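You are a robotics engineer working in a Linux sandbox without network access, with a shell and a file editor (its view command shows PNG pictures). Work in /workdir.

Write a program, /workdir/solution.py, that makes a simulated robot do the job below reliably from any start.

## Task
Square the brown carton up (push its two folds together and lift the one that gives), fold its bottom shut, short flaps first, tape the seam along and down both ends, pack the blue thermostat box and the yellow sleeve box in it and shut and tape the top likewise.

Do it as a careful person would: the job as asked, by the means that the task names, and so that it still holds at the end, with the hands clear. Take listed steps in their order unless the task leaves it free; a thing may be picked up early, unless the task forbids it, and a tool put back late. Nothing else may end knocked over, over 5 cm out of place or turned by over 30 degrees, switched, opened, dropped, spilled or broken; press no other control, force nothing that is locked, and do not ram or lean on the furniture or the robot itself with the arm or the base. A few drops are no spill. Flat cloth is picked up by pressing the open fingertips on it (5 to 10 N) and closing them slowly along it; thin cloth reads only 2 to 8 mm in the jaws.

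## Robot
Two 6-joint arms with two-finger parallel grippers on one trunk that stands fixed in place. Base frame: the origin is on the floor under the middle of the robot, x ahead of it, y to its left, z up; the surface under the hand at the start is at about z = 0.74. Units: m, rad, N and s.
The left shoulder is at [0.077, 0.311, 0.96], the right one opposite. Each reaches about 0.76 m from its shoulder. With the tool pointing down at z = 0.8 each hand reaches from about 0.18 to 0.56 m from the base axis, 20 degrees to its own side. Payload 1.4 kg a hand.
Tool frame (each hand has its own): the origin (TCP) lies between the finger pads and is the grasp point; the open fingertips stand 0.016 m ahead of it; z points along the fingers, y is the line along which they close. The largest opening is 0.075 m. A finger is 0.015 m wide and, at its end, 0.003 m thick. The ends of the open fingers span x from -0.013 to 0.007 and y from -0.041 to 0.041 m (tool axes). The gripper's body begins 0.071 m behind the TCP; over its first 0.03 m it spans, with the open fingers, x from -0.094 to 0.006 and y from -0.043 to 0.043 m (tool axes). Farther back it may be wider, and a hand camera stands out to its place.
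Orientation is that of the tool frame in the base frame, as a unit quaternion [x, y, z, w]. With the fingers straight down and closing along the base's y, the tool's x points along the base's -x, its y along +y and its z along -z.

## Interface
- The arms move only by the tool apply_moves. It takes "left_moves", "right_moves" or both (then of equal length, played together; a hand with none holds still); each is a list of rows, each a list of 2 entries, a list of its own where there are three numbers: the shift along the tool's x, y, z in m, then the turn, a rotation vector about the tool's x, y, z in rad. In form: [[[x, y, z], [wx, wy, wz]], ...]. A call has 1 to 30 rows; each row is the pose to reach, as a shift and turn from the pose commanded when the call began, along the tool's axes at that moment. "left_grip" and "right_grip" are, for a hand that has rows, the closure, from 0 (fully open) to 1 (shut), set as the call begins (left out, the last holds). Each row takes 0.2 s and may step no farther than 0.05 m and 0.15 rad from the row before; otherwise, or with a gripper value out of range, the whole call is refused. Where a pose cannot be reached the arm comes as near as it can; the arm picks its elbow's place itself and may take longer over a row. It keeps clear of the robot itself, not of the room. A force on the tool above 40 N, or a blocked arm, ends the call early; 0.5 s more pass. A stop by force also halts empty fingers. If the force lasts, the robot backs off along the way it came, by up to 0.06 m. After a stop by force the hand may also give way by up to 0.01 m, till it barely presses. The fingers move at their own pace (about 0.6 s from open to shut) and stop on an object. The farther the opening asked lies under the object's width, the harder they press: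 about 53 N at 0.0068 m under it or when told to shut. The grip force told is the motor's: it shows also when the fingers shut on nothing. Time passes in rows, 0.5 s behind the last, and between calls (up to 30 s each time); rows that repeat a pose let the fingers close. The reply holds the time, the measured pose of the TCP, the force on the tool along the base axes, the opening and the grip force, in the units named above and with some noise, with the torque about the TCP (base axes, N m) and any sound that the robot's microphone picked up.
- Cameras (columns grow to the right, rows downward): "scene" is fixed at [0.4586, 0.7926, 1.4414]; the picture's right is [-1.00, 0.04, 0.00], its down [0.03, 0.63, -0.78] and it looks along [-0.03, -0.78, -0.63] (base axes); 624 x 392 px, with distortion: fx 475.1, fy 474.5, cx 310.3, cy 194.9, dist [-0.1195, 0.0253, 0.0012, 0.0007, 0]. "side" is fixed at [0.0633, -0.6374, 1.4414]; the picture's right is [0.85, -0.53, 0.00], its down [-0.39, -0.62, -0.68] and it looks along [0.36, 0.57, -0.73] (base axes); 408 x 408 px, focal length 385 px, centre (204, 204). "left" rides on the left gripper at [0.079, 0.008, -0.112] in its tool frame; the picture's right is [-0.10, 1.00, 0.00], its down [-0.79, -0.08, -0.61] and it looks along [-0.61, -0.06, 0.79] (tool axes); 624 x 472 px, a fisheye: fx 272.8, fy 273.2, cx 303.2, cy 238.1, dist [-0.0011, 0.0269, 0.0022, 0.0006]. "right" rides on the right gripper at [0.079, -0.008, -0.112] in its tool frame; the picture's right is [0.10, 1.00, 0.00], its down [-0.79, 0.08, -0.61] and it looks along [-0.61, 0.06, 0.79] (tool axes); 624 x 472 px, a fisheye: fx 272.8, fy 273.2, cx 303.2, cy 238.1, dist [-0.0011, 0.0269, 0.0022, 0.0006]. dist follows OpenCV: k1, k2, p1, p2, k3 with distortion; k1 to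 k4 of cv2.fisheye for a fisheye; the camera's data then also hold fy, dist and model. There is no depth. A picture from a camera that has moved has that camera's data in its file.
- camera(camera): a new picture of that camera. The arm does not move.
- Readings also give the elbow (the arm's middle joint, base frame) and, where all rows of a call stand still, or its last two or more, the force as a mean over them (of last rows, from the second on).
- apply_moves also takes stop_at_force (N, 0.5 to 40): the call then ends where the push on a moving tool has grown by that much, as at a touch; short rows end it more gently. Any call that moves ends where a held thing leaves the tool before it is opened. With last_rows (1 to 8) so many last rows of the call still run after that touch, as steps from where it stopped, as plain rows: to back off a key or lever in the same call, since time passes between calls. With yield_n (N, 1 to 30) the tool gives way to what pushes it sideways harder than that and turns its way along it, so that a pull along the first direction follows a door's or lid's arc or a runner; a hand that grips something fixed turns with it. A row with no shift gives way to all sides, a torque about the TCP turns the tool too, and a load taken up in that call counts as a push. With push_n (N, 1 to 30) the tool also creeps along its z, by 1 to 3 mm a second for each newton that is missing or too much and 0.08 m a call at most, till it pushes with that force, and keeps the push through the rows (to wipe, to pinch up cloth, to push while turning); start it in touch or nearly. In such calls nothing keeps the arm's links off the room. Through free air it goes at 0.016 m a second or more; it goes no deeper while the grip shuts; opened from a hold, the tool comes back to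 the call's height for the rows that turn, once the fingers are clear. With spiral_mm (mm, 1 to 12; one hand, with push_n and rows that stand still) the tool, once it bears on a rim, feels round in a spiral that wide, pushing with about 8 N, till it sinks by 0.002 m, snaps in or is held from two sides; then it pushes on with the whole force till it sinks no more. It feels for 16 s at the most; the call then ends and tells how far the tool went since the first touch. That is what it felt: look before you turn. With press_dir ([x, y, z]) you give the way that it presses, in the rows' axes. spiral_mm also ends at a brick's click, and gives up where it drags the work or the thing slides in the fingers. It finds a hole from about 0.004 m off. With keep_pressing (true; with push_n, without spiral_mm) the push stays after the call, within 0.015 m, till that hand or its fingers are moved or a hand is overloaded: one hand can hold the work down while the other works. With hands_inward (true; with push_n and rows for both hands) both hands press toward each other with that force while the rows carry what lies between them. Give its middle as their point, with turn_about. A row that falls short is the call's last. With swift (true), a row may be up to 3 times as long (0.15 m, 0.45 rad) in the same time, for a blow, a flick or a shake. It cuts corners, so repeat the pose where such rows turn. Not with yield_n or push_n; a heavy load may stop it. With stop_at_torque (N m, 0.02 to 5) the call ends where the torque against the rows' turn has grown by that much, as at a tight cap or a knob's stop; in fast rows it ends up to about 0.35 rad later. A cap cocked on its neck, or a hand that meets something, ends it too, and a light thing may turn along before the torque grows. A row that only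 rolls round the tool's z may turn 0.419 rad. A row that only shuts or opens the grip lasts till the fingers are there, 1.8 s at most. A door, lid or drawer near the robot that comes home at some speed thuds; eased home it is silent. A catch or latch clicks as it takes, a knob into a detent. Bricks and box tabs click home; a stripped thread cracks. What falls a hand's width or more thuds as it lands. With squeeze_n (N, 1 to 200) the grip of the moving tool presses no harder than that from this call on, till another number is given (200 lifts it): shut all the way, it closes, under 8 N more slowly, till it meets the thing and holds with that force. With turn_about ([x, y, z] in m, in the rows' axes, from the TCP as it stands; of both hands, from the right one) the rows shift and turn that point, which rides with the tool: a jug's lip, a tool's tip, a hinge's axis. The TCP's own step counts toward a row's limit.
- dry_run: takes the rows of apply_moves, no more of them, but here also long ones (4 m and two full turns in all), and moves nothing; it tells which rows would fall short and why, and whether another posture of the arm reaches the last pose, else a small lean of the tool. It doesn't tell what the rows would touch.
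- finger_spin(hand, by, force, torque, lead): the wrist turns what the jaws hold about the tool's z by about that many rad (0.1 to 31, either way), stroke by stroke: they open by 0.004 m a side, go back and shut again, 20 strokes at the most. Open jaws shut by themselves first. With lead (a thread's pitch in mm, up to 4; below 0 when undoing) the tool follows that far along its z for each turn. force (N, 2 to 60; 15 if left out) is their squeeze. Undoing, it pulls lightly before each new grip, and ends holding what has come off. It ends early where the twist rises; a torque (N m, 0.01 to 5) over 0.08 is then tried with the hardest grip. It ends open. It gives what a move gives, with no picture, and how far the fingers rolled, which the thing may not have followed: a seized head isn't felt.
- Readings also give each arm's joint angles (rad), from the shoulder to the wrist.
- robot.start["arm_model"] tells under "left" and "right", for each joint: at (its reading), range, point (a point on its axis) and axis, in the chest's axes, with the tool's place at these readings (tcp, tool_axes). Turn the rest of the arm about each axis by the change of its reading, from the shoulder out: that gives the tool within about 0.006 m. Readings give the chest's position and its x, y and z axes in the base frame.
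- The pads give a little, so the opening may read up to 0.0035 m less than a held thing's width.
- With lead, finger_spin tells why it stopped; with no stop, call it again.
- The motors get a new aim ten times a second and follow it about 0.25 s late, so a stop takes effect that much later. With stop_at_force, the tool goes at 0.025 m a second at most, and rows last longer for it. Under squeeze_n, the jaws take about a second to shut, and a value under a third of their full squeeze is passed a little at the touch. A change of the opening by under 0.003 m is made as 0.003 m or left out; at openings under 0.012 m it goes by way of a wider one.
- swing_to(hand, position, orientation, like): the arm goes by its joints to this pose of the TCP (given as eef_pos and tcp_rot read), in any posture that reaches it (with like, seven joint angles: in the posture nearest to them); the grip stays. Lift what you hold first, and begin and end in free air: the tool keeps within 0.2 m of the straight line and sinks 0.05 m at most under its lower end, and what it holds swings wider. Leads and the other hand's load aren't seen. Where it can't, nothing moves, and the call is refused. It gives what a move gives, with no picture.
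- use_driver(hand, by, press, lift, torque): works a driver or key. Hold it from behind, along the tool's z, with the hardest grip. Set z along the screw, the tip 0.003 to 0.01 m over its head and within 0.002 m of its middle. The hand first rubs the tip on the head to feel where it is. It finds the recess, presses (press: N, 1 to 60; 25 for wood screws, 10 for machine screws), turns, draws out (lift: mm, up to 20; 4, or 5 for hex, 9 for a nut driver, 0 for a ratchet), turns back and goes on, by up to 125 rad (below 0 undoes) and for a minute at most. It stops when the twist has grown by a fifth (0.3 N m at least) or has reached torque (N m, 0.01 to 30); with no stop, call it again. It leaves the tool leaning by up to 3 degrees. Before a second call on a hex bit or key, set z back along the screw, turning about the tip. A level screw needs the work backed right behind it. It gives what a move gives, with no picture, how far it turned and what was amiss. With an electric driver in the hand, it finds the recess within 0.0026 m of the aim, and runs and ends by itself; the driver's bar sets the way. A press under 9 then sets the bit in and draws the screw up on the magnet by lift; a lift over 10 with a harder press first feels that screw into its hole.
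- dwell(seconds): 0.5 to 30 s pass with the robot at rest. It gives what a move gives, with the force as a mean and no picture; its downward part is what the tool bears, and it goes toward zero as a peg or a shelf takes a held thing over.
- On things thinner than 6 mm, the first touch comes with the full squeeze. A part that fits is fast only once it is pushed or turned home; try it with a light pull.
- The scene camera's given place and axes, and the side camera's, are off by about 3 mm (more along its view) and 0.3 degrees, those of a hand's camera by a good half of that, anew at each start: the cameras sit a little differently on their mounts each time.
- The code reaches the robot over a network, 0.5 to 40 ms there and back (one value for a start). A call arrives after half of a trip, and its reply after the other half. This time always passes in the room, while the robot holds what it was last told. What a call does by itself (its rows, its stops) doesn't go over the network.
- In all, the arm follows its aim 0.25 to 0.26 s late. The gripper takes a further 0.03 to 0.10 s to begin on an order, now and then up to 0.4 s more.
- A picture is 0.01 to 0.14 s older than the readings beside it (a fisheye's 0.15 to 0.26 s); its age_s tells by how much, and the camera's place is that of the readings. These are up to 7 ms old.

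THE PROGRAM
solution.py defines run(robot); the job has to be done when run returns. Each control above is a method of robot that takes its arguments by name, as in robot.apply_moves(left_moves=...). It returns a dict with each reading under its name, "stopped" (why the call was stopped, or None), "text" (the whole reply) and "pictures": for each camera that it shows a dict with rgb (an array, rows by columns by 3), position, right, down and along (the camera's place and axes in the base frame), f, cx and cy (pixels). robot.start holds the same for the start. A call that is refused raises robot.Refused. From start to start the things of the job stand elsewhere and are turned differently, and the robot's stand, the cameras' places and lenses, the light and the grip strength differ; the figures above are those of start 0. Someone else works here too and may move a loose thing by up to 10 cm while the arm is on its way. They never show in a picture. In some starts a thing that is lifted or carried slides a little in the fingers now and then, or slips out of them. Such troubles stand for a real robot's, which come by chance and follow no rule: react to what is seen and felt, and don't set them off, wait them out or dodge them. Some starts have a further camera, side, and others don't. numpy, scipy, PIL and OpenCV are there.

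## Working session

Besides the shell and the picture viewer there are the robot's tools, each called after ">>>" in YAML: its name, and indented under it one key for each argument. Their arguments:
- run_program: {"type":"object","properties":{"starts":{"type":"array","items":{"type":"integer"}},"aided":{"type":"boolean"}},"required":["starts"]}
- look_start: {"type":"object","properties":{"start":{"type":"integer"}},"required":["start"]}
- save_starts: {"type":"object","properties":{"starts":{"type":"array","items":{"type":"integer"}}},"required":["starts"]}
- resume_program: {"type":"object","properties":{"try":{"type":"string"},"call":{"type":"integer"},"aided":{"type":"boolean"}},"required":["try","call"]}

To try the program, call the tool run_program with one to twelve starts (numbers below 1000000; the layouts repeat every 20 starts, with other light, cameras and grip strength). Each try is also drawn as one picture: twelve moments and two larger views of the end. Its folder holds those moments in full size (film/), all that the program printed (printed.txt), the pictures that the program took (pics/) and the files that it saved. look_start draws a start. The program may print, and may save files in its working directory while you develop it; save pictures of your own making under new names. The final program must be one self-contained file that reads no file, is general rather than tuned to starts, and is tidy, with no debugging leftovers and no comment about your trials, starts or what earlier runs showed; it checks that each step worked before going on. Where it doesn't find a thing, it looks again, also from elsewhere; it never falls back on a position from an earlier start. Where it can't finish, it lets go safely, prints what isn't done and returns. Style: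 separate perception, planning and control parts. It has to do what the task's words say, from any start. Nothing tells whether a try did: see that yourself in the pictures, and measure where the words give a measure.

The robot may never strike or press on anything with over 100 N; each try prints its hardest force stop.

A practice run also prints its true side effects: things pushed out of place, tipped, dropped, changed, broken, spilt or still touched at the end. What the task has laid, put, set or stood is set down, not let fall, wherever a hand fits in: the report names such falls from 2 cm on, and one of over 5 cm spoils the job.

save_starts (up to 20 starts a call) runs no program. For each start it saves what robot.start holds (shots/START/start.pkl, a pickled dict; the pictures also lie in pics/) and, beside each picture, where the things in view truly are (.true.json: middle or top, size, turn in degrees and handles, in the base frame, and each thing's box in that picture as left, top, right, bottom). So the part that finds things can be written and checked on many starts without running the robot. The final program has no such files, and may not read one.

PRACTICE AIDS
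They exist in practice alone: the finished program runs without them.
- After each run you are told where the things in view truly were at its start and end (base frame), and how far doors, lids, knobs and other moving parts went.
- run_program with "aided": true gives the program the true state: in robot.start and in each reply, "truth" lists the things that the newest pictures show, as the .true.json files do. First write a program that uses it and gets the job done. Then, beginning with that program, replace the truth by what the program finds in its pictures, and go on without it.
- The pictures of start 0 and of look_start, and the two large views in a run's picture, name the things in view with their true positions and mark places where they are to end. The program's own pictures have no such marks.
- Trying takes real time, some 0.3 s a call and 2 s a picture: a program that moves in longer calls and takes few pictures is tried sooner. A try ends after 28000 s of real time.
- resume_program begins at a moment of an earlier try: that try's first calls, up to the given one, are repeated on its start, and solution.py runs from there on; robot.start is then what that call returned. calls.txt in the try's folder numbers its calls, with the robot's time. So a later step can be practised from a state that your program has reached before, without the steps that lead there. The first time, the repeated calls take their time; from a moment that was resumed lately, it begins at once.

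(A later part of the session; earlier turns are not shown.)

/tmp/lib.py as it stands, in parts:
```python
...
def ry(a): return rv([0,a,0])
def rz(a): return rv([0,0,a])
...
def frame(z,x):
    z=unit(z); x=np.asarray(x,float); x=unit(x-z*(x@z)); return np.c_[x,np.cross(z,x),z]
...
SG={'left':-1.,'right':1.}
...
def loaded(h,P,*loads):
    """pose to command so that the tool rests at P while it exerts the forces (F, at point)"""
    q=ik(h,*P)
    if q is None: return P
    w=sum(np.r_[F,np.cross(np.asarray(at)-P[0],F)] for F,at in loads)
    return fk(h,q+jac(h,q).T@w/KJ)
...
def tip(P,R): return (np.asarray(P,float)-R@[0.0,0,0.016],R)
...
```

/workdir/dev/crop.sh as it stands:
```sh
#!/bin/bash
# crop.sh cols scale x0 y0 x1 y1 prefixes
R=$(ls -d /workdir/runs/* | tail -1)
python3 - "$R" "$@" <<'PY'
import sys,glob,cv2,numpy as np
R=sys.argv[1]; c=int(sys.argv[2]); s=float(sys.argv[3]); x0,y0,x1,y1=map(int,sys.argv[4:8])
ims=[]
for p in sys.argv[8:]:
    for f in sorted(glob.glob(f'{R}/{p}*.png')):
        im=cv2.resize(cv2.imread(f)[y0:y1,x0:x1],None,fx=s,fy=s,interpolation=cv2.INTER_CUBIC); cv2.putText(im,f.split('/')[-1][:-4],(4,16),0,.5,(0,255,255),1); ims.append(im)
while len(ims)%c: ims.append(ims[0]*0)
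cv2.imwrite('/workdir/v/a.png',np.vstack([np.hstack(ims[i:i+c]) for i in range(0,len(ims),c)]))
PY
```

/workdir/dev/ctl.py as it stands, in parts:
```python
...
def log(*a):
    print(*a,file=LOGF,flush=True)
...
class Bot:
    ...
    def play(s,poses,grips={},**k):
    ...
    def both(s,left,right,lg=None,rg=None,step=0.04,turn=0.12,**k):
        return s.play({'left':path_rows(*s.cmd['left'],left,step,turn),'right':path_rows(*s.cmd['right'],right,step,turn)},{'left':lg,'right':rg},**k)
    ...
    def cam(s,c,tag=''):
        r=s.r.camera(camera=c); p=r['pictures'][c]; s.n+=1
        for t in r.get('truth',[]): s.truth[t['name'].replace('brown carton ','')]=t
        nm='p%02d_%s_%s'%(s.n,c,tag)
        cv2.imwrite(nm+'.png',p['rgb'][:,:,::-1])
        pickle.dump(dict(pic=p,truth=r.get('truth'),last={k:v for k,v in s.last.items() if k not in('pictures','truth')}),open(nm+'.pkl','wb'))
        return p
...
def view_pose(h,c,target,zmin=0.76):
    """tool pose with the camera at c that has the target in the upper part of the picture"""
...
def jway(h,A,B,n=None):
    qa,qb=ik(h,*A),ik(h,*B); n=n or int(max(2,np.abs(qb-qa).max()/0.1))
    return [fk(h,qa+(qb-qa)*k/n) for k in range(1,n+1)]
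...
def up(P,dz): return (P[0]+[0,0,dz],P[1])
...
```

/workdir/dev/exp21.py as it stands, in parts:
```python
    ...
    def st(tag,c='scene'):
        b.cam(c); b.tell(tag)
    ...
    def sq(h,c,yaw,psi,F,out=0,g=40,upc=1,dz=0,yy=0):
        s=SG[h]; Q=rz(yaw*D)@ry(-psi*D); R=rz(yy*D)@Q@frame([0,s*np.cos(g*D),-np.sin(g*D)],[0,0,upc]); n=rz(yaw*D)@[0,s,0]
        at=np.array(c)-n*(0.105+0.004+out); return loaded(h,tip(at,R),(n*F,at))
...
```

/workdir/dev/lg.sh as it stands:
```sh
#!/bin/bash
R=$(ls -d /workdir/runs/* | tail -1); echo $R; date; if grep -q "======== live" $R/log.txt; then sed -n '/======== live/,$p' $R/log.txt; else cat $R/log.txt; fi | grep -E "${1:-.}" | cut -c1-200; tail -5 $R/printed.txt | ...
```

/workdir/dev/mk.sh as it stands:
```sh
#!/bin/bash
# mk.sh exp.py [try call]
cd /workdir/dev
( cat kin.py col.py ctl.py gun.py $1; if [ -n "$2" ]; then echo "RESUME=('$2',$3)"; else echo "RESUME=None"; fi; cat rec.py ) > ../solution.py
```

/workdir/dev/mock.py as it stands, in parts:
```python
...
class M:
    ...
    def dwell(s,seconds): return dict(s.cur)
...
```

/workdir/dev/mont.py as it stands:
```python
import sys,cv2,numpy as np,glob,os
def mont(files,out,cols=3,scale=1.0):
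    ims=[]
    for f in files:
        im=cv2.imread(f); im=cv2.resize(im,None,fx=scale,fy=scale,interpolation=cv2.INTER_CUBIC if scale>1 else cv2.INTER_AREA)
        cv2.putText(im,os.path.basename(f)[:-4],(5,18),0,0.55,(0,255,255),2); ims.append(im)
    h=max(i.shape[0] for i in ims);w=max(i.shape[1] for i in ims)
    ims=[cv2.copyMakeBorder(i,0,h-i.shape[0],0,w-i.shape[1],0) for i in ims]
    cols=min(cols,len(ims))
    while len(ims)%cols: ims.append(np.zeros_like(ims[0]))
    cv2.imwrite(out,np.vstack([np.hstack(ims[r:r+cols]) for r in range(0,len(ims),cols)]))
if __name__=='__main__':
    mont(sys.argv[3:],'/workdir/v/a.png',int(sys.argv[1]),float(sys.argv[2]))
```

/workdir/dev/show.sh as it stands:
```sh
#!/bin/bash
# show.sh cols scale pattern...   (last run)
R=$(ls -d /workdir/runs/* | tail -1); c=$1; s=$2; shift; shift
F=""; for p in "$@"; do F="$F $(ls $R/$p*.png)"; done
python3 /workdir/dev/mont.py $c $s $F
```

>>> resume_program:
  try: "037_start19"
  call: 188
  aided: true

```text
start 19: the program ran to its end; ended at 355 s after 23 calls; force stops 0; side effects: none; picture: runs/038_start19/film.png
truly, at the start (base frame, m): brown carton middle [0.4, -0.152, 0.742], turned -87.0 degrees; blue thermostat box middle [0.406, 0.105, 0.76], turned -89.0 degrees; brown carton inside top [0.356, -0.154, 0.818], turned -87.0 degrees; yellow sleeve box middle [0.52, 0.207, 0.76], turned -124.0 degrees; brown carton left bottom flap middle [0.314, -0.127, 0.748], turned to 0.0 degrees (shut 90.0, open 0.0); brown carton front bottom flap middle [0.312, -0.157, 0.742], turned to 0.0 degrees (shut 90.0, open 0.0); brown carton left wall middle [0.399, -0.122, 0.748], turned to 2.0 degrees (shut 90.0, open 0.0); brown carton back bottom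 flap middle [0.32, -0.306, 0.751], turned to 0.0 degrees (shut 90.0, open 0.0); brown carton left top flap middle [0.484, -0.118, 0.748], turned to 0.0 degrees (shut 90.0, open 0.0); brown carton back wall middle [0.408, -0.302, 0.751], turned to 178.0 degrees (shut 90.0, open 0.0); brown carton front top flap middle [0.489, -0.147, 0.742], turned to 0.0 degrees (shut 90.0, open 0.0); brown carton right bottom flap middle [0.325, -0.336, 0.744], turned to -0.0 degrees (shut 90.0, open 0.0); brown carton right wall middle [0.41, -0.332, 0.744], turned to 2.0 degrees (shut 90.0, open 0.0); brown carton back top flap middle [0.497, -0.297, 0.751], turned to 0.0 degrees (shut 90.0, open 0.0)
truly, at the end (base frame, m): brown carton middle [0.341, -0.002, 0.866], turned -85.0 degrees; blue thermostat box middle [0.28, 0.238, 0.76], turned 1.0 degrees; brown carton inside top [0.417, 0.004, 0.911], turned -85.0 degrees; yellow sleeve box middle [0.52, 0.207, 0.76], turned -124.0 degrees; brown carton left wall middle [0.409, 0.107, 0.866], turned to 87.4 degrees (shut 90.0, open 0.0); brown carton right wall middle [0.426, -0.106, 0.866], turned to 87.4 degrees (shut 90.0, open 0.0); brown carton left bottom flap middle [0.41, 0.07, 0.905], turned to 101.7 degrees (shut 90.0, open 0.0); brown carton right top flap middle [0.426, -0.106, 0.782], turned to 0.6 degrees (shut 90.0, open 0.0); brown carton right bottom flap middle [0.424, -0.069, 0.905], turned to 102.1 degrees (shut 90.0, open 0.0); brown carton left top flap middle [0.409, 0.108, 0.782], turned to -1.0 degrees (shut 90.0, open 0.0); brown carton front bottom flap middle [0.379, 0.001, 0.917], turned to 90.6 degrees (shut 90.0, open 0.0); brown carton front top flap middle [0.341, -0.002, 0.778], turned to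 0.9 degrees (shut 90.0, open 0.0); brown carton back bottom flap middle [0.456, 0.0, 0.917], turned to 90.6 degrees (shut 90.0, open 0.0); brown carton back wall middle [0.494, 0.003, 0.866], turned to 92.6 degrees (shut 90.0, open 0.0); brown carton back top flap middle [0.495, 0.003, 0.778], turned to -1.3 degrees (shut 90.0, open 0.0); leaflet middle [0.773, -0.123, 0.873], turned -98.0 degrees
truly, parts that move: brown carton left bottom flap turns from 90 (shut) to 0 (open) degrees: 0 at the start, 0 to 101.7 on the way, 101.7 at the end; brown carton front bottom flap turns from 90 (shut) to 0 (open) degrees: 0 at the start, 0 to 90.6 on the way, 90.6 at the end; brown carton left wall turns from 90 (shut) to 0 (open) degrees: 2 at the start, 2 to 87.4 on the way, 87.4 at the end; brown carton back bottom flap turns from 90 (shut) to 0 (open) degrees: 0 at the start, 0 to 90.6 on the way, 90.6 at the end; brown carton left top flap turns from 90 (shut) to 0 (open) degrees: 0 at the start, -1 to 0 on the way, -1 at the end; brown carton back wall turns from 90 (shut) to 0 (open) degrees: 178 at the start, 92.6 to 178 on the way, 92.6 at the end; brown carton front top flap turns from 90 (shut) to 0 (open) degrees: 0 at the start, 0 to 1.2 on the way, 0.9 at the end; brown carton right bottom flap turns from 90 (shut) to 0 (open) degrees: -0 at the start, -0 to 102.1 on the way, 102.1 at the end
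```

```bash
cd /workdir/dev; ./lg.sh '^#|roller|TEXT|@|name|carton' | cut -c1-150; ./show.sh 3 1 p89 p90 p91 p92 p93 p95
```

```text
/workdir/runs/038_start19
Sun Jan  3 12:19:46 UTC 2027
  roller [ 0.0017  0.1138 -0.0551] tilt [-3.742  -3.2791  0.4885]
# [188] cut carton [0.343, -0.17, 0.866] -51.0 90 | bbf=91 btf=-2 bw=93 fbf=91 ftf=1 lbf=102 ltf=-1 lw=87 rbf=102 rtf=1 rw=87
{'name': 'red tape gun', 'centre': [0.34, -0.553, 0.769], 'size': [0.307, 0.125, 0.058], 'yaw': 33.0, 'tilt': 0, 'foot_top_z': [0.74, 0.798], 'handles
carton [ 0.405  -0.124   0.9165] 38.91147184580482
# [207] squeeze carton [0.342, -0.179, 0.867] -46.0 90 | bbf=91 btf=-1 bw=93 fbf=91 ftf=1 lbf=102 ltf=-1 lw=87 rbf=102 rtf=1 rw=87
# [209] dragged carton [0.341, -0.004, 0.872] -86.0 90 | bbf=91 btf=-1 bw=93 fbf=91 ftf=1 lbf=102 ltf=-1 lw=87 rbf=102 rtf=1 rw=87
# [211] off carton [0.341, -0.002, 0.866] -85.0 90 | bbf=91 btf=-1 bw=93 fbf=91 ftf=1 lbf=102 ltf=-1 lw=87 rbf=102 rtf=1 rw=87
```

View /workdir/v/a.png

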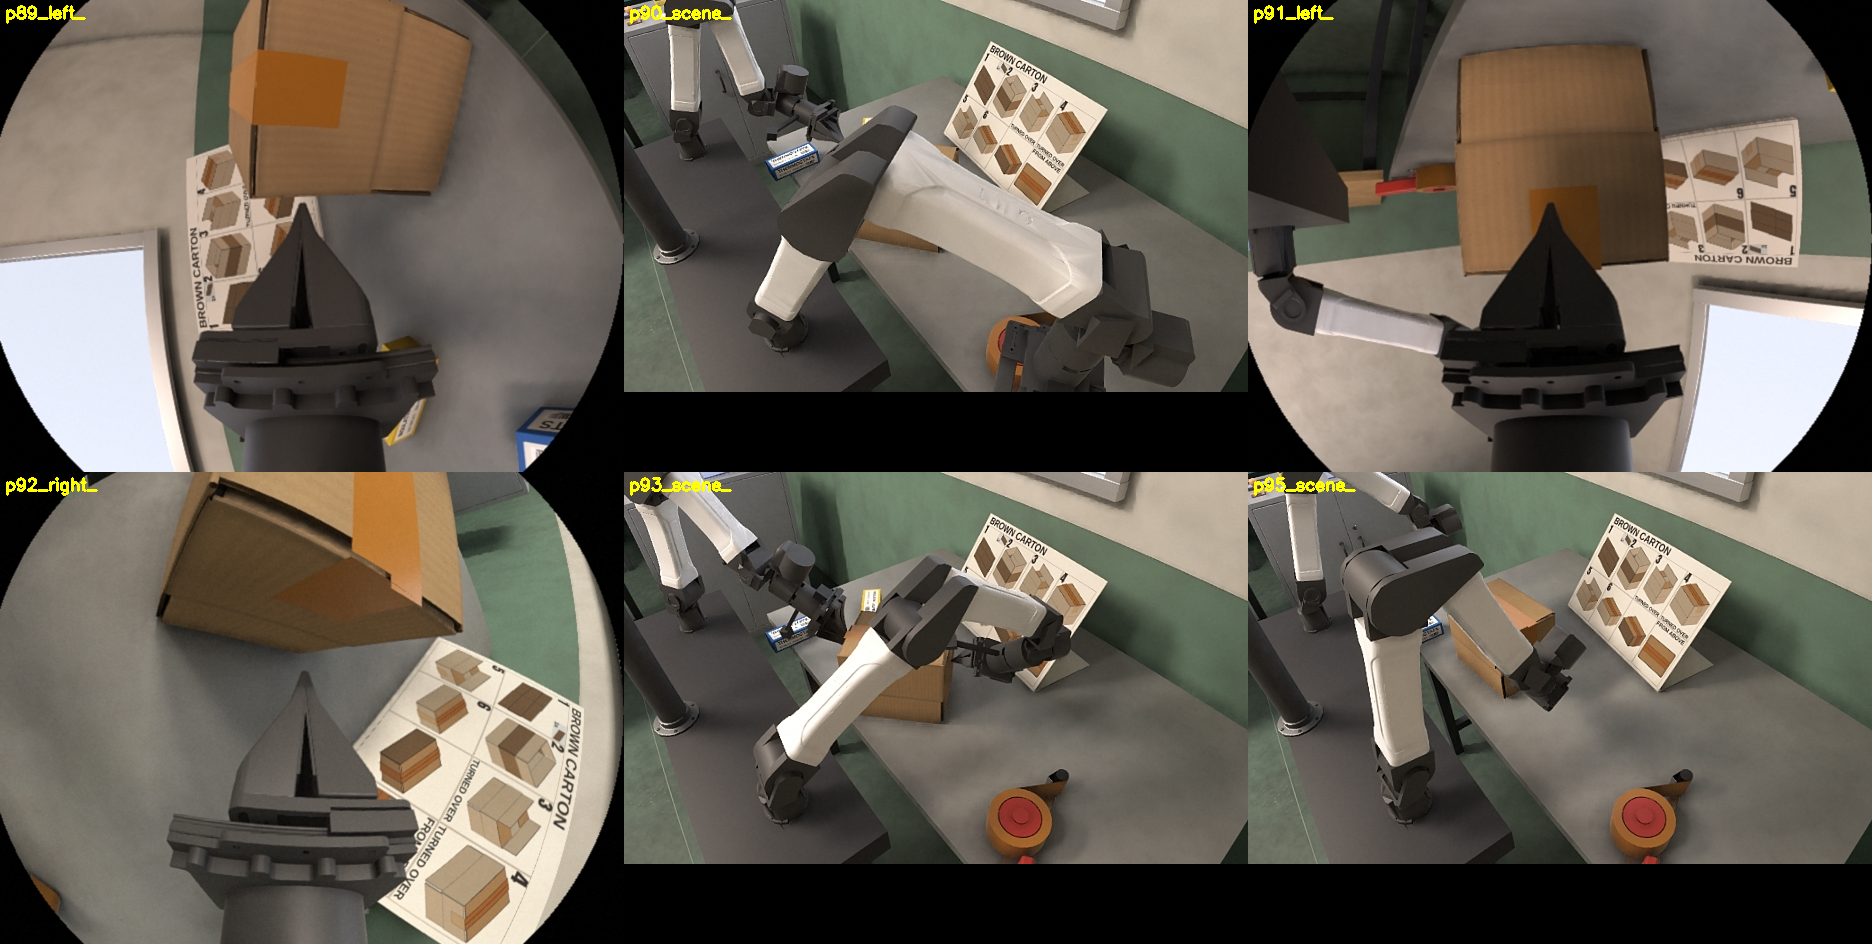

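```bash
cd /workdir/dev; cp exp21.py exp22.py; cat >> exp22.py <<'E'
    # live from 211
    def rollover(m0,yaw0,half,grab,psi0,m1,F=6,g=38):
        def hand(h,th,F,out=0,lift=0):
            f=th/90; hz=half[0]*np.sin(th*D)+half[1]*np.cos(th*D); m=np.r_[np.array(m0)*(1-f)+np.array(m1)*f,.74+hz+lift]; yw=yaw0*(1-f)
            return sq(h,m+rz(yw*D)@ry(-th*D)@[grab[0],0,grab[1]],yw,psi0+th,F,out,g)
        b.both(*[jway(h,b.cmd[h],hand(h,0,0,0.04)) for h in SG],0.3,0.3); b.cam('left'); b.cam('right')
        b.both(*[[hand(h,0,0,0.005),hand(h,0,F)] for h in SG],step=0.006); st('squeeze','scene')
        b.play({h:[hand(h,t,F,0,0.012) for t in np.arange(0,46,5)] for h in SG}); st(45,'scene')
        b.play({h:[hand(h,t,F,0,0.012) for t in np.arange(50,91,5)] for h in SG}); st(90,'scene')
        b.both(*[[hand(h,90,F,0,0)] for h in SG],step=0.004); st('down','scene')
        b.both(*[[hand(h,90,0,0.04)] for h in SG],step=0.008); st('off','scene')
    rollover([.417,.002],5,(.0765,.088),(.02,.035),-32,[.39,0])
    rollover([.39,0],0,(.088,.0765),(-.015,.01),-38,[.385,0])
E
./mk.sh exp22.py 038_start19 211; python3 mock.py 19 | sed -n '/live/,$p' | grep -v -E "roller|tip|@|name"
```

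```text
======== live from call 211
LOW MARGIN right -0.0956413227731594 [ 0.4562 -0.1568  0.8714] [-0.0251  1.1094  1.0694  1.6315  0.7281  1.4274]
LOW MARGIN right -0.07912397744877375 [ 0.4557 -0.151   0.8714] [-0.0121  1.1022  1.0815  1.615   0.7201  1.4429]
LOW MARGIN right -0.013535213906351817 [ 0.4517 -0.1065  0.8881] [0.0848 1.0446 1.1318 1.5494 0.6396 1.5402]
```

```bash
cd /workdir/dev; sed -i 's/(.02,.035),-32,\[.39,0\]/(.02,.035),-24,[.40,0]/; s/rollover(\[.39,0\],0/rollover([.40,0],0/' exp22.py; ./mk.sh exp22.py 038_start19 211; python3 mock.py 19 | sed -n '/live/,$p' | grep -v -E "roller|tip|@|name"
```

```text
======== live from call 211
LOW MARGIN left -0.010282693770368612 [0.3485 0.1148 0.8552] [ 0.1015  0.7217  2.7704 -1.5462  0.707   1.6227]
LOW MARGIN right -0.010282693770368612 [ 0.3485 -0.1148  0.8552] [ 0.1015  0.7217  2.7704 -1.5462  0.707   1.6227]
LOW MARGIN left -0.06966143246354428 [0.3485 0.1148 0.8521] [ 0.1015  0.7413  2.7662 -1.5616  0.707   1.6227]
LOW MARGIN right -0.06966143246354428 [ 0.3485 -0.1148  0.8521] [ 0.1015  0.7413  2.7662 -1.5616  0.707   1.6227]
LOW MARGIN left -0.053739845385686325 [0.3497 0.1226 0.8427] [ 0.0706  0.794   2.7548 -1.5896  0.6867  1.6062]
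LOW MARGIN right -0.053739845385686325 [ 0.3497 -0.1226  0.8427] [ 0.0706  0.794   2.7548 -1.5896  0.6867  1.6062]
```

```bash
cd /workdir/dev; sed -i 's/(.02,.035),-24,\[.40,0\]/(.025,.02),-26,[.41,0]/; s/rollover(\[.40,0\],0/rollover([.41,0],0/' exp22.py; ./mk.sh exp22.py 038_start19 211; python3 mock.py 19 | sed -n '/live/,$p' | grep -v -E "roller|tip|@|name"
```

```text
======== live from call 211
```

>>> resume_program:
  try: "038_start19"
  call: 211
  aided: true

```text
start 19: the program ran to its end; ended at 388 s after 26 calls; force stops 1, the hardest at 46 N; side effects: pk thermostats is still touched; picture: runs/039_start19/film.png
truly, at the start (base frame, m): brown carton middle [0.4, -0.152, 0.742], turned -87.0 degrees; blue thermostat box middle [0.406, 0.105, 0.76], turned -89.0 degrees; brown carton inside top [0.356, -0.154, 0.818], turned -87.0 degrees; yellow sleeve box middle [0.52, 0.207, 0.76], turned -124.0 degrees; brown carton left bottom flap middle [0.314, -0.127, 0.748], turned to 0.0 degrees (shut 90.0, open 0.0); brown carton front bottom flap middle [0.312, -0.157, 0.742], turned to 0.0 degrees (shut 90.0, open 0.0); brown carton left wall middle [0.399, -0.122, 0.748], turned to 2.0 degrees (shut 90.0, open 0.0); brown carton back bottom flap middle [0.32, -0.306, 0.751], turned to 0.0 degrees (shut 90.0, open 0.0); brown carton left top flap middle [0.484, -0.118, 0.748], turned to 0.0 degrees (shut 90.0, open 0.0); brown carton back wall middle [0.408, -0.302, 0.751], turned to 178.0 degrees (shut 90.0, open 0.0); brown carton front top flap middle [0.489, -0.147, 0.742], turned to 0.0 degrees (shut 90.0, open 0.0); brown carton right bottom flap middle [0.325, -0.336, 0.744], turned to -0.0 degrees (shut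 90.0, open 0.0); brown carton right wall middle [0.41, -0.332, 0.744], turned to 2.0 degrees (shut 90.0, open 0.0); brown carton back top flap middle [0.497, -0.297, 0.751], turned to 0.0 degrees (shut 90.0, open 0.0)
truly, at the end (base frame, m): brown carton middle [0.355, -0.001, 0.866], turned -80.0 degrees; blue thermostat box middle [0.277, 0.242, 0.76], turned 6.0 degrees; yellow sleeve box middle [0.52, 0.207, 0.76], turned -124.0 degrees; brown carton left wall middle [0.412, 0.114, 0.866], turned to 87.4 degrees (shut 90.0, open 0.0); brown carton left top flap middle [0.412, 0.113, 0.782], turned to 1.1 degrees (shut 90.0, open 0.0); brown carton right top flap middle [0.45, -0.095, 0.782], turned to 1.2 degrees (shut 90.0, open 0.0); brown carton right wall middle [0.45, -0.096, 0.866], turned to 87.4 degrees (shut 90.0, open 0.0); brown carton left bottom flap middle [0.417, 0.077, 0.906], turned to 101.7 degrees (shut 90.0, open 0.0); brown carton right bottom flap middle [0.445, -0.059, 0.905], turned to 102.1 degrees (shut 90.0, open 0.0); brown carton front top flap middle [0.355, -0.001, 0.778], turned to 1.1 degrees (shut 90.0, open 0.0); brown carton front bottom flap middle [0.392, 0.005, 0.917], turned to 90.5 degrees (shut 90.0, open 0.0); brown carton back bottom flap middle [0.469, 0.013, 0.917], turned to 90.6 degrees (shut 90.0, open 0.0); brown carton back wall middle [0.507, 0.019, 0.866], turned to 92.6 degrees (shut 90.0, open 0.0); brown carton back top flap middle [0.506, 0.019, 0.778], turned to 1.1 degrees (shut 90.0, open 0.0); red tape gun middle [0.34, -0.553, 0.769], turned 33.0 degrees; leaflet middle [0.773, -0.123, 0.873], turned -98.0 degrees
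truly, parts that move: brown carton left bottom flap turns from 90 (shut) to 0 (open) degrees: 0 at the start, 0 to 101.7 on the way, 101.7 at the end; brown carton front bottom flap turns from 90 (shut) to 0 (open) degrees: 0 at the start, 0 to 90.6 on the way, 90.5 at the end; brown carton left wall turns from 90 (shut) to 0 (open) degrees: 2 at the start, 2 to 87.4 on the way, 87.4 at the end; brown carton back bottom flap turns from 90 (shut) to 0 (open) degrees: 0 at the start, 0 to 90.6 on the way, 90.6 at the end; brown carton left top flap turns from 90 (shut) to 0 (open) degrees: 0 at the start, -1 to 1.1 on the way, 1.1 at the end; brown carton back wall turns from 90 (shut) to 0 (open) degrees: 178 at the start, 92.6 to 178 on the way, 92.6 at the end; brown carton front top flap turns from 90 (shut) to 0 (open) degrees: 0 at the start, 0 to 2.9 on the way, 1.1 at the end; brown carton right bottom flap turns from 90 (shut) to 0 (open) degrees: -0 at the start, -0 to 102.1 on the way, 102.1 at the end
```

```bash
cd /workdir/dev; ./lg.sh '^#|roller|TEXT|@|name|carton' | cut -c1-150; ./crop.sh 6 1.2 60 30 320 290 p98 p99 p100 p101 p102 p105 p106 p107 p108 p109
```

```text
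/workdir/runs/039_start19
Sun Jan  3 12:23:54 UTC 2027
# [211] off carton [0.341, -0.002, 0.866] -85.0 90 | bbf=91 btf=-1 bw=93 fbf=91 ftf=1 lbf=102 ltf=-1 lw=87 rbf=102 rtf=1 rw=87
# [216] squeeze carton [0.343, -0.007, 0.867] -81.0 90 | bbf=91 btf=-1 bw=93 fbf=91 ftf=1 lbf=102 ltf=-1 lw=87 rbf=102 rtf=1 rw=87
# [218] 45 carton [0.345, -0.005, 0.875] -82.0 90 | bbf=91 btf=-1 bw=93 fbf=91 ftf=1 lbf=102 ltf=-1 lw=87 rbf=102 rtf=1 rw=87
# [220] 90 carton [0.336, -0.016, 0.873] -76.0 90 | bbf=91 btf=-1 bw=93 fbf=91 ftf=1 lbf=102 ltf=-1 lw=87 rbf=102 rtf=2 rw=87
# [222] down carton [0.335, -0.014, 0.87] -78.0 90 | bbf=91 btf=-1 bw=93 fbf=91 ftf=1 lbf=102 ltf=-1 lw=87 rbf=102 rtf=3 rw=87
# [224] off carton [0.332, -0.009, 0.866] -78.0 90 | bbf=91 btf=-1 bw=93 fbf=91 ftf=1 lbf=102 ltf=-1 lw=87 rbf=102 rtf=2 rw=87
   TEXT ['stops so far: 1, the hardest at 46 N', 'stopped in row 7 (right hand): the force on the tool passed its limit at 46 N (the readings are from
   TEXT ['stops so far: 1, the hardest at 46 N']
# [229] squeeze carton [0.326, 0.0, 0.866] -87.0 90 | bbf=91 btf=-1 bw=93 fbf=91 ftf=1 lbf=102 ltf=0 lw=87 rbf=102 rtf=2 rw=87
   TEXT ['stops so far: 1, the hardest at 46 N']
# [231] 45 carton [0.269, -0.005, 0.868] -86.0 70 | bbf=91 btf=-1 bw=93 fbf=90 ftf=1 lbf=102 ltf=1 lw=87 rbf=102 rtf=2 rw=87
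   TEXT ['stops so far: 1, the hardest at 46 N']
# [233] 90 carton [0.268, -0.011, 0.845] -85.0 57 | bbf=91 btf=-1 bw=93 fbf=90 ftf=3 lbf=102 ltf=1 lw=87 rbf=102 rtf=14 rw=87
   TEXT ['stops so far: 1, the hardest at 46 N']
# [235] down carton [0.275, -0.011, 0.849] -85.0 60 | bbf=91 btf=-1 bw=93 fbf=90 ftf=3 lbf=102 ltf=1 lw=87 rbf=102 rtf=14 rw=87
   TEXT ['stops so far: 1, the hardest at 46 N']
# [237] off carton [0.355, -0.001, 0.866] -80.0 90 | bbf=91 btf=1 bw=93 fbf=90 ftf=1 lbf=102 ltf=1 lw=87 rbf=102 rtf=1 rw=87
```

View /workdir/v/a.png

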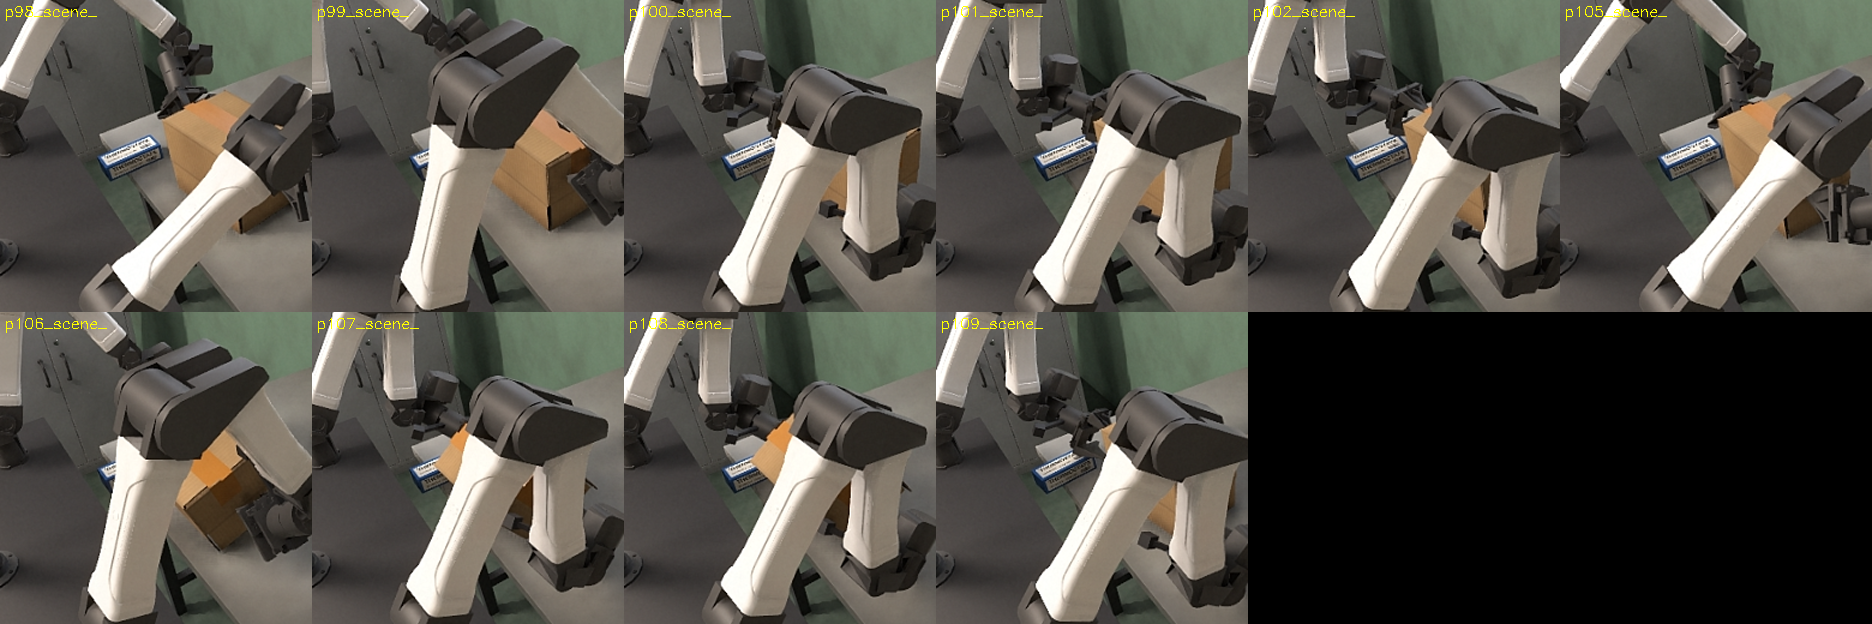

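```bash
cd /workdir/dev; ./lg.sh '^ [lr] |TEXT' | cut -c1-260 | head -22; grep -o "stopped in row.*" ../runs/039_start19/log.txt | head -1; python3 - <<'E'
import pickle
print(pickle.load(open('/workdir/runs/039_start19/rec/0225.pkl','rb'))[2]['text'][-700:])
E
```

```text
/workdir/runs/039_start19
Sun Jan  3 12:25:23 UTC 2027
 l [212] t=363.2 p [0.4332 0.1651 0.8586] err [ 1.1 -0.4  1.7] [ 0.4 -0.   0.3] F [-3.1, -0.6, 0.9] w 0.0525
 r [212] t=363.2 p [ 0.4631 -0.1572  0.8515] err [ 2.8 -0.8 -5.4] [-0.8 -1.4  0.1] F [-7.1, 1.5, 0.5] w 0.0522
 l [215] t=365.6 p [0.4335 0.1244 0.8565] err [-2.1  7.6 -6.1] [3.3 1.2 0.1] F [5.0, 12.7, -3.1] w 0.0525
 r [215] t=365.6 p [ 0.4564 -0.1163  0.8481] err [  1.2 -10.3 -13.8] [-2.8 -0.4  0.6] F [1.2, -11.6, -1.7] w 0.0522
 l [217] t=368.1 p [0.408  0.12   0.9108] err [ 3.8  5.9 -4.6] [2.4 1.5 2. ] F [3.4, 10.2, 0.7] w 0.0525
 r [217] t=368.1 p [ 0.4211 -0.1209  0.8965] err [  7.3  -9.2 -18.4] [-4.7  0.3 -2.2] F [5.9, -11.6, -3.2] w 0.0522
 l [219] t=370.5 p [0.3787 0.1166 0.8612] err [5.3 2.5 0.5] [0.9 1.3 2.5] F [-2.7, 8.5, 3.3] w 0.0525
 r [219] t=370.5 p [ 0.3885 -0.124   0.8507] err [ 15.1  -9.9 -10. ] [-2.   0.9 -5.3] F [3.3, -8.6, 3.4] w 0.0522
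 l [221] t=371.9 p [0.3822 0.1179 0.8532] err [8.8 3.8 4.5] [ 0.6 -0.1  2.6] F [-1.9, 9.8, 6.6] w 0.0528
 r [221] t=371.9 p [ 0.3896 -0.1241  0.8382] err [ 16.2 -10.  -10.5] [-2.2  1.  -5.3] F [0.4, -10.2, 3.2] w 0.0522
 l [223] t=373.8 p [0.3817 0.1613 0.847 ] err [ 0.6 -0.3  1.2] [0.6 0.3 0.7] F [-0.4, -1.0, -3.6] w 0.0525
 r [223] t=373.8 p [ 0.3824 -0.1617  0.84  ] err [ 1.3 -0.1 -5.8] [-0.6 -0.1 -0.3] F [-1.1, 2.3, -4.1] w 0.0522
 l [225] t=375.7 p [0.4048 0.1621 0.8065] err [  3.7   0.5 -27.8] [  0.8 -82.6   0.9] F [1.1, 0.4, -2.8] w 0.0525
 r [225] t=375.7 p [ 0.4056 -0.163   0.8186] err [  4.5  -1.4 -15.7] [  3.6 -84.4  -2.2] F [1.9, -1.3, -0.3] w 0.0522
   TEXT ['stops so far: 1, the hardest at 46 N', 'stopped in row 7 (right hand): the force on the tool passed its limit at 46 N (the readings are from after t
 l [228] t=379.5 p [0.399  0.1215 0.8347] err [-2.7  8.  -4.3] [ 2.2 -0.5 -1.4] F [-3.1, 12.7, 1.0] w 0.0525
 r [228] t=379.5 p [ 0.3992 -0.1224  0.8273] err [ -2.5  -8.9 -11.7] [-3.5 -0.5  0.9] F [1.3, -12.2, -0.4] w 0.0522
   TEXT ['stops so far: 1, the hardest at 46 N']
 l [230] t=382.1 p [0.3772 0.1197 0.8746] err [ 1.8  5.5 -6. ] [ 2.7 -0.1  0.6] F [3.3, 11.2, 0.1] w 0.0525
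 r [230] t=382.1 p [ 0.3795 -0.1223  0.8624] err [  4.1  -8.1 -18.2] [-5.8  0.4 -1.7] F [5.3, -12.5, -4.0] w 0.0522
stopped in row 2 (left hand): the force on the tool changed by as much as was asked; the commanded pose now lies on the row's line, as far along as 
 [0.456, 0.691, 0.558, -0.053]
right_wrist_force: [1.9, -1.3, -0.3]
right_moment: [-0.1, 0.03, -0.01]
right_gripper_width: 0.0522
right_grasp_force: 0.0
right_joint angles: [-0.082, 0.74, 0.0, 2.445, -0.824, 0.552, 1.538]
right_elbow: [0.2582, -0.3161, 1.1549]
left joints allow a turn about the tool's z of: [3.665, -0.524]
right joints allow a turn about the tool's z of: [0.524, -3.665]
chest position: [0.0001, -0.0001, 0.9599]
chest axes: [[1.0, 0.0001, 0.0], [-0.0001, 1.0, 0.0], [0.0, 0.0, 1.0]]
stops so far: 1, the hardest at 46 N
stopped in row 7 (right hand): the force on the tool passed its limit at 46 N (the readings are from after the stop); the commanded pose is now the measured one
```

```bash
cd /workdir/dev; cp exp21.py exp23.py; cat >> exp23.py <<'E'
    # live from 211
    def walls(tag):
        b.cam('scene'); b.cam('side'); T=b.truth; log('@',tag,T['left wall']['centre'],T['right wall']['centre'],T['brown carton']['tilt'])
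    c=np.array([.417,.002,.875]); Yc=rz(5*D)
    def at(h,R,F,out=0,dz=0,pt=(0,0,.016)):
        n=Yc@[0,SG[h],0]; a=c-n*(0.108+out)+[0,0,dz]; return loaded(h,(a-R[h]@np.array(pt),R[h]),(n*F,a))
    def trial(name,Rf,g,F,pt=lambda h:(0,0,.016)):
        R={h:Yc@Rf(h) for h in SG}
        b.both(*[[up(b.cmd[h],0.06)] for h in SG],g,g); b.both(*[jway(h,b.cmd[h],at(h,R,0,0.035,0.06,pt(h)))+[at(h,R,0,0.035,0,pt(h))] for h in SG])
        b.both(*[[at(h,R,0,0.005,0,pt(h)),at(h,R,F,0,0,pt(h))] for h in SG],step=0.006); walls(name)
        b.both(*[[at(h,R,F,0,0.03,pt(h))] for h in SG],step=0.006); walls(' lift'); robot.dwell(seconds=3); walls(' wait')
        b.both(*[[at(h,R,F,0,0,pt(h)),at(h,R,0,0.035,0,pt(h))] for h in SG],step=0.008)
    trial('closed camup',lambda h: ry(-25*D)@frame([0,SG[h]*.8,-.6],[0,0,1]),1,8)
    trial('open camup',lambda h: ry(-25*D)@frame([0,SG[h]*.8,-.6],[0,0,1]),0.3,8)
    trial('closed side',lambda h: ry(-25*D)@frame([0,SG[h]*.8,-.6],[-1,0,0]),1,8)
    trial('closed flat',lambda h: ry(-25*D)@frame([0,SG[h]*.42,-.9],[-1,0,0]),1,8)
    trial('open side',lambda h: ry(-25*D)@frame([0,SG[h]*.8,-.6],[-1,0,0]),0.5,8,lambda h:(0,0.02*SG[h],.016))
E
./mk.sh exp23.py 038_start19 211; python3 mock.py 19 | sed -n '/live/,$p' | grep -v -E "roller|tip|@|name"
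```

```text
======== live from call 211
```

>>> resume_program:
  try: "038_start19"
  call: 211
  aided: true

```text
start 19: the program ran to its end; ended at 432 s after 61 calls; force stops 0; side effects: none; picture: runs/040_start19/film.png
truly, at the start (base frame, m): brown carton middle [0.4, -0.152, 0.742], turned -87.0 degrees; blue thermostat box middle [0.406, 0.105, 0.76], turned -89.0 degrees; brown carton inside top [0.356, -0.154, 0.818], turned -87.0 degrees; yellow sleeve box middle [0.52, 0.207, 0.76], turned -124.0 degrees; brown carton left bottom flap middle [0.314, -0.127, 0.748], turned to 0.0 degrees (shut 90.0, open 0.0); brown carton front bottom flap middle [0.312, -0.157, 0.742], turned to 0.0 degrees (shut 90.0, open 0.0); brown carton left wall middle [0.399, -0.122, 0.748], turned to 2.0 degrees (shut 90.0, open 0.0); brown carton back bottom flap middle [0.32, -0.306, 0.751], turned to 0.0 degrees (shut 90.0, open 0.0); brown carton left top flap middle [0.484, -0.118, 0.748], turned to 0.0 degrees (shut 90.0, open 0.0); brown carton back wall middle [0.408, -0.302, 0.751], turned to 178.0 degrees (shut 90.0, open 0.0); brown carton front top flap middle [0.489, -0.147, 0.742], turned to 0.0 degrees (shut 90.0, open 0.0); brown carton right bottom flap middle [0.325, -0.336, 0.744], turned to -0.0 degrees (shut 90.0, open 0.0); brown carton right wall middle [0.41, -0.332, 0.744], turned to 2.0 degrees (shut 90.0, open 0.0); brown carton back top flap middle [0.497, -0.297, 0.751], turned to 0.0 degrees (shut 90.0, open 0.0)
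truly, at the end (base frame, m): brown carton middle [0.337, -0.008, 0.866], turned -81.0 degrees; blue thermostat box middle [0.28, 0.238, 0.76], turned 1.0 degrees; brown carton inside top [0.413, 0.004, 0.911], turned -81.0 degrees; yellow sleeve box middle [0.52, 0.207, 0.76], turned -124.0 degrees; brown carton right wall middle [0.431, -0.104, 0.866], turned to 87.4 degrees (shut 90.0, open 0.0); brown carton left wall middle [0.396, 0.106, 0.866], turned to 87.4 degrees (shut 90.0, open 0.0); brown carton right top flap middle [0.431, -0.104, 0.782], turned to 0.6 degrees (shut 90.0, open 0.0); brown carton left bottom flap middle [0.401, 0.069, 0.906], turned to 101.7 degrees (shut 90.0, open 0.0); brown carton right bottom flap middle [0.427, -0.067, 0.905], turned to 102.1 degrees (shut 90.0, open 0.0); brown carton left top flap middle [0.396, 0.107, 0.782], turned to -1.0 degrees (shut 90.0, open 0.0); brown carton back bottom flap middle [0.452, 0.004, 0.917], turned to 90.5 degrees (shut 90.0, open 0.0); brown carton front bottom flap middle [0.375, -0.002, 0.917], turned to 90.5 degrees (shut 90.0, open 0.0); brown carton back wall middle [0.49, 0.01, 0.866], turned to 92.6 degrees (shut 90.0, open 0.0); brown carton back top flap middle [0.489, 0.01, 0.778], turned to 1.3 degrees (shut 90.0, open 0.0); brown carton front top flap middle [0.337, -0.008, 0.778], turned to -0.3 degrees (shut 90.0, open 0.0); leaflet middle [0.773, -0.123, 0.873], turned -98.0 degrees
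truly, parts that move: brown carton left bottom flap turns from 90 (shut) to 0 (open) degrees: 0 at the start, 0 to 101.7 on the way, 101.7 at the end; brown carton front bottom flap turns from 90 (shut) to 0 (open) degrees: 0 at the start, 0 to 90.6 on the way, 90.5 at the end; brown carton left wall turns from 90 (shut) to 0 (open) degrees: 2 at the start, 2 to 87.4 on the way, 87.4 at the end; brown carton back bottom flap turns from 90 (shut) to 0 (open) degrees: 0 at the start, 0 to 90.6 on the way, 90.5 at the end; brown carton left top flap turns from 90 (shut) to 0 (open) degrees: 0 at the start, -1 to 0 on the way, -1 at the end; brown carton back wall turns from 90 (shut) to 0 (open) degrees: 178 at the start, 92.6 to 178 on the way, 92.6 at the end; brown carton front top flap turns from 90 (shut) to 0 (open) degrees: 0 at the start, -0.7 to 0.9 on the way, -0.3 at the end; brown carton right bottom flap turns from 90 (shut) to 0 (open) degrees: -0 at the start, -0 to 102.1 on the way, 102.1 at the end
```

```bash
cd /workdir/dev; ./lg.sh '^#|roller|TEXT|@|name|carton' | cut -c1-150
```

```text
/workdir/runs/040_start19
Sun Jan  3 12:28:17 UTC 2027
# [211] off carton [0.341, -0.002, 0.866] -85.0 90 | bbf=91 btf=-1 bw=93 fbf=91 ftf=1 lbf=102 ltf=-1 lw=87 rbf=102 rtf=1 rw=87
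@ closed camup [0.388, 0.101, 0.895] [0.431, -0.106, 0.864] 90
@  lift [0.387, 0.104, 0.9] [0.431, -0.102, 0.864] 90
@  wait [0.387, 0.104, 0.9] [0.431, -0.102, 0.864] 90
@ open camup [0.386, 0.1, 0.894] [0.432, -0.107, 0.865] 90
@  lift [0.384, 0.103, 0.897] [0.432, -0.102, 0.864] 90
@  wait [0.384, 0.103, 0.897] [0.432, -0.102, 0.864] 90
@ closed side [0.398, 0.104, 0.868] [0.433, -0.107, 0.866] 90
@  lift [0.397, 0.104, 0.894] [0.434, -0.106, 0.884] 90
@  wait [0.397, 0.104, 0.894] [0.434, -0.106, 0.884] 90
@ closed flat [0.398, 0.101, 0.866] [0.433, -0.109, 0.866] 90
@  lift [0.397, 0.1, 0.893] [0.432, -0.111, 0.891] 90
@  wait [0.397, 0.1, 0.893] [0.432, -0.111, 0.891] 90
@ open side [0.397, 0.105, 0.866] [0.433, -0.106, 0.866] 90
@  lift [0.398, 0.104, 0.894] [0.433, -0.106, 0.886] 90
@  wait [0.398, 0.104, 0.894] [0.433, -0.106, 0.886] 90
```

```bash
cd /workdir/dev; cp exp21.py exp24.py; cat >> exp24.py <<'E'
    # live from 211
    def sqz(h,c,yaw,psi,F,out=0):
        R=rz(yaw*D)@ry(-psi*D)@frame([0,SG[h]*.7,-.7],[-1,0,0]); n=rz(yaw*D)@[0,SG[h],0]; a=np.array(c)-n*(0.108+out); return loaded(h,tip(a,R),(n*F,a))
    g0=np.array([.417,.002,.857])+rz(5*D)@[-.045,0,0]; g1=np.array([.42,-.06,.92]); g2=np.array([.42,-.06,.863])
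    b.both(*[[up(b.cmd[h],0.06)] for h in SG],1,1); b.both(*[jway(h,b.cmd[h],up(sqz(h,g0,5,35,0,0.035),0.06))+[sqz(h,g0,5,35,0,0.035)] for h in SG])
    b.both(*[[sqz(h,g0,5,35,0,0.005),sqz(h,g0,5,35,8)] for h in SG],step=0.006); st('squeeze','scene')
    b.both(*[[sqz(h,(g0+g1)/2,2,25,8)] for h in SG],step=0.008); st('half','scene')
    b.both(*[[sqz(h,g1,0,10,8)] for h in SG],step=0.008); st('up','scene')
    b.both(*[[sqz(h,g2,0,0,8)] for h in SG],step=0.008); st('down','scene')
    b.both(*[[sqz(h,g2,0,0,0,0.04),up(sqz(h,g2,0,10,0,0.07),0.1)] for h in SG],step=0.015); st('off','scene'); b.cam('side'); log({k:v['centre'] for k,v in b.truth.items() if 'wall' in k})
    b.both(jway('left',b.cmd['left'],(np.array([.36,.13,1.0]),frame([.3,-.1,-1],[-1,0,0]))),jway('right',b.cmd['right'],view_pose('right',[.36,-.12,1.03],[.33,.13,1.03],0.92))); b.cam('right')
E
./mk.sh exp24.py 038_start19 211; python3 mock.py 19 | sed -n '/live/,$p' | grep -v -E "roller|tip|@|name|wall"
```

```text
======== live from call 211
view 0.2
```

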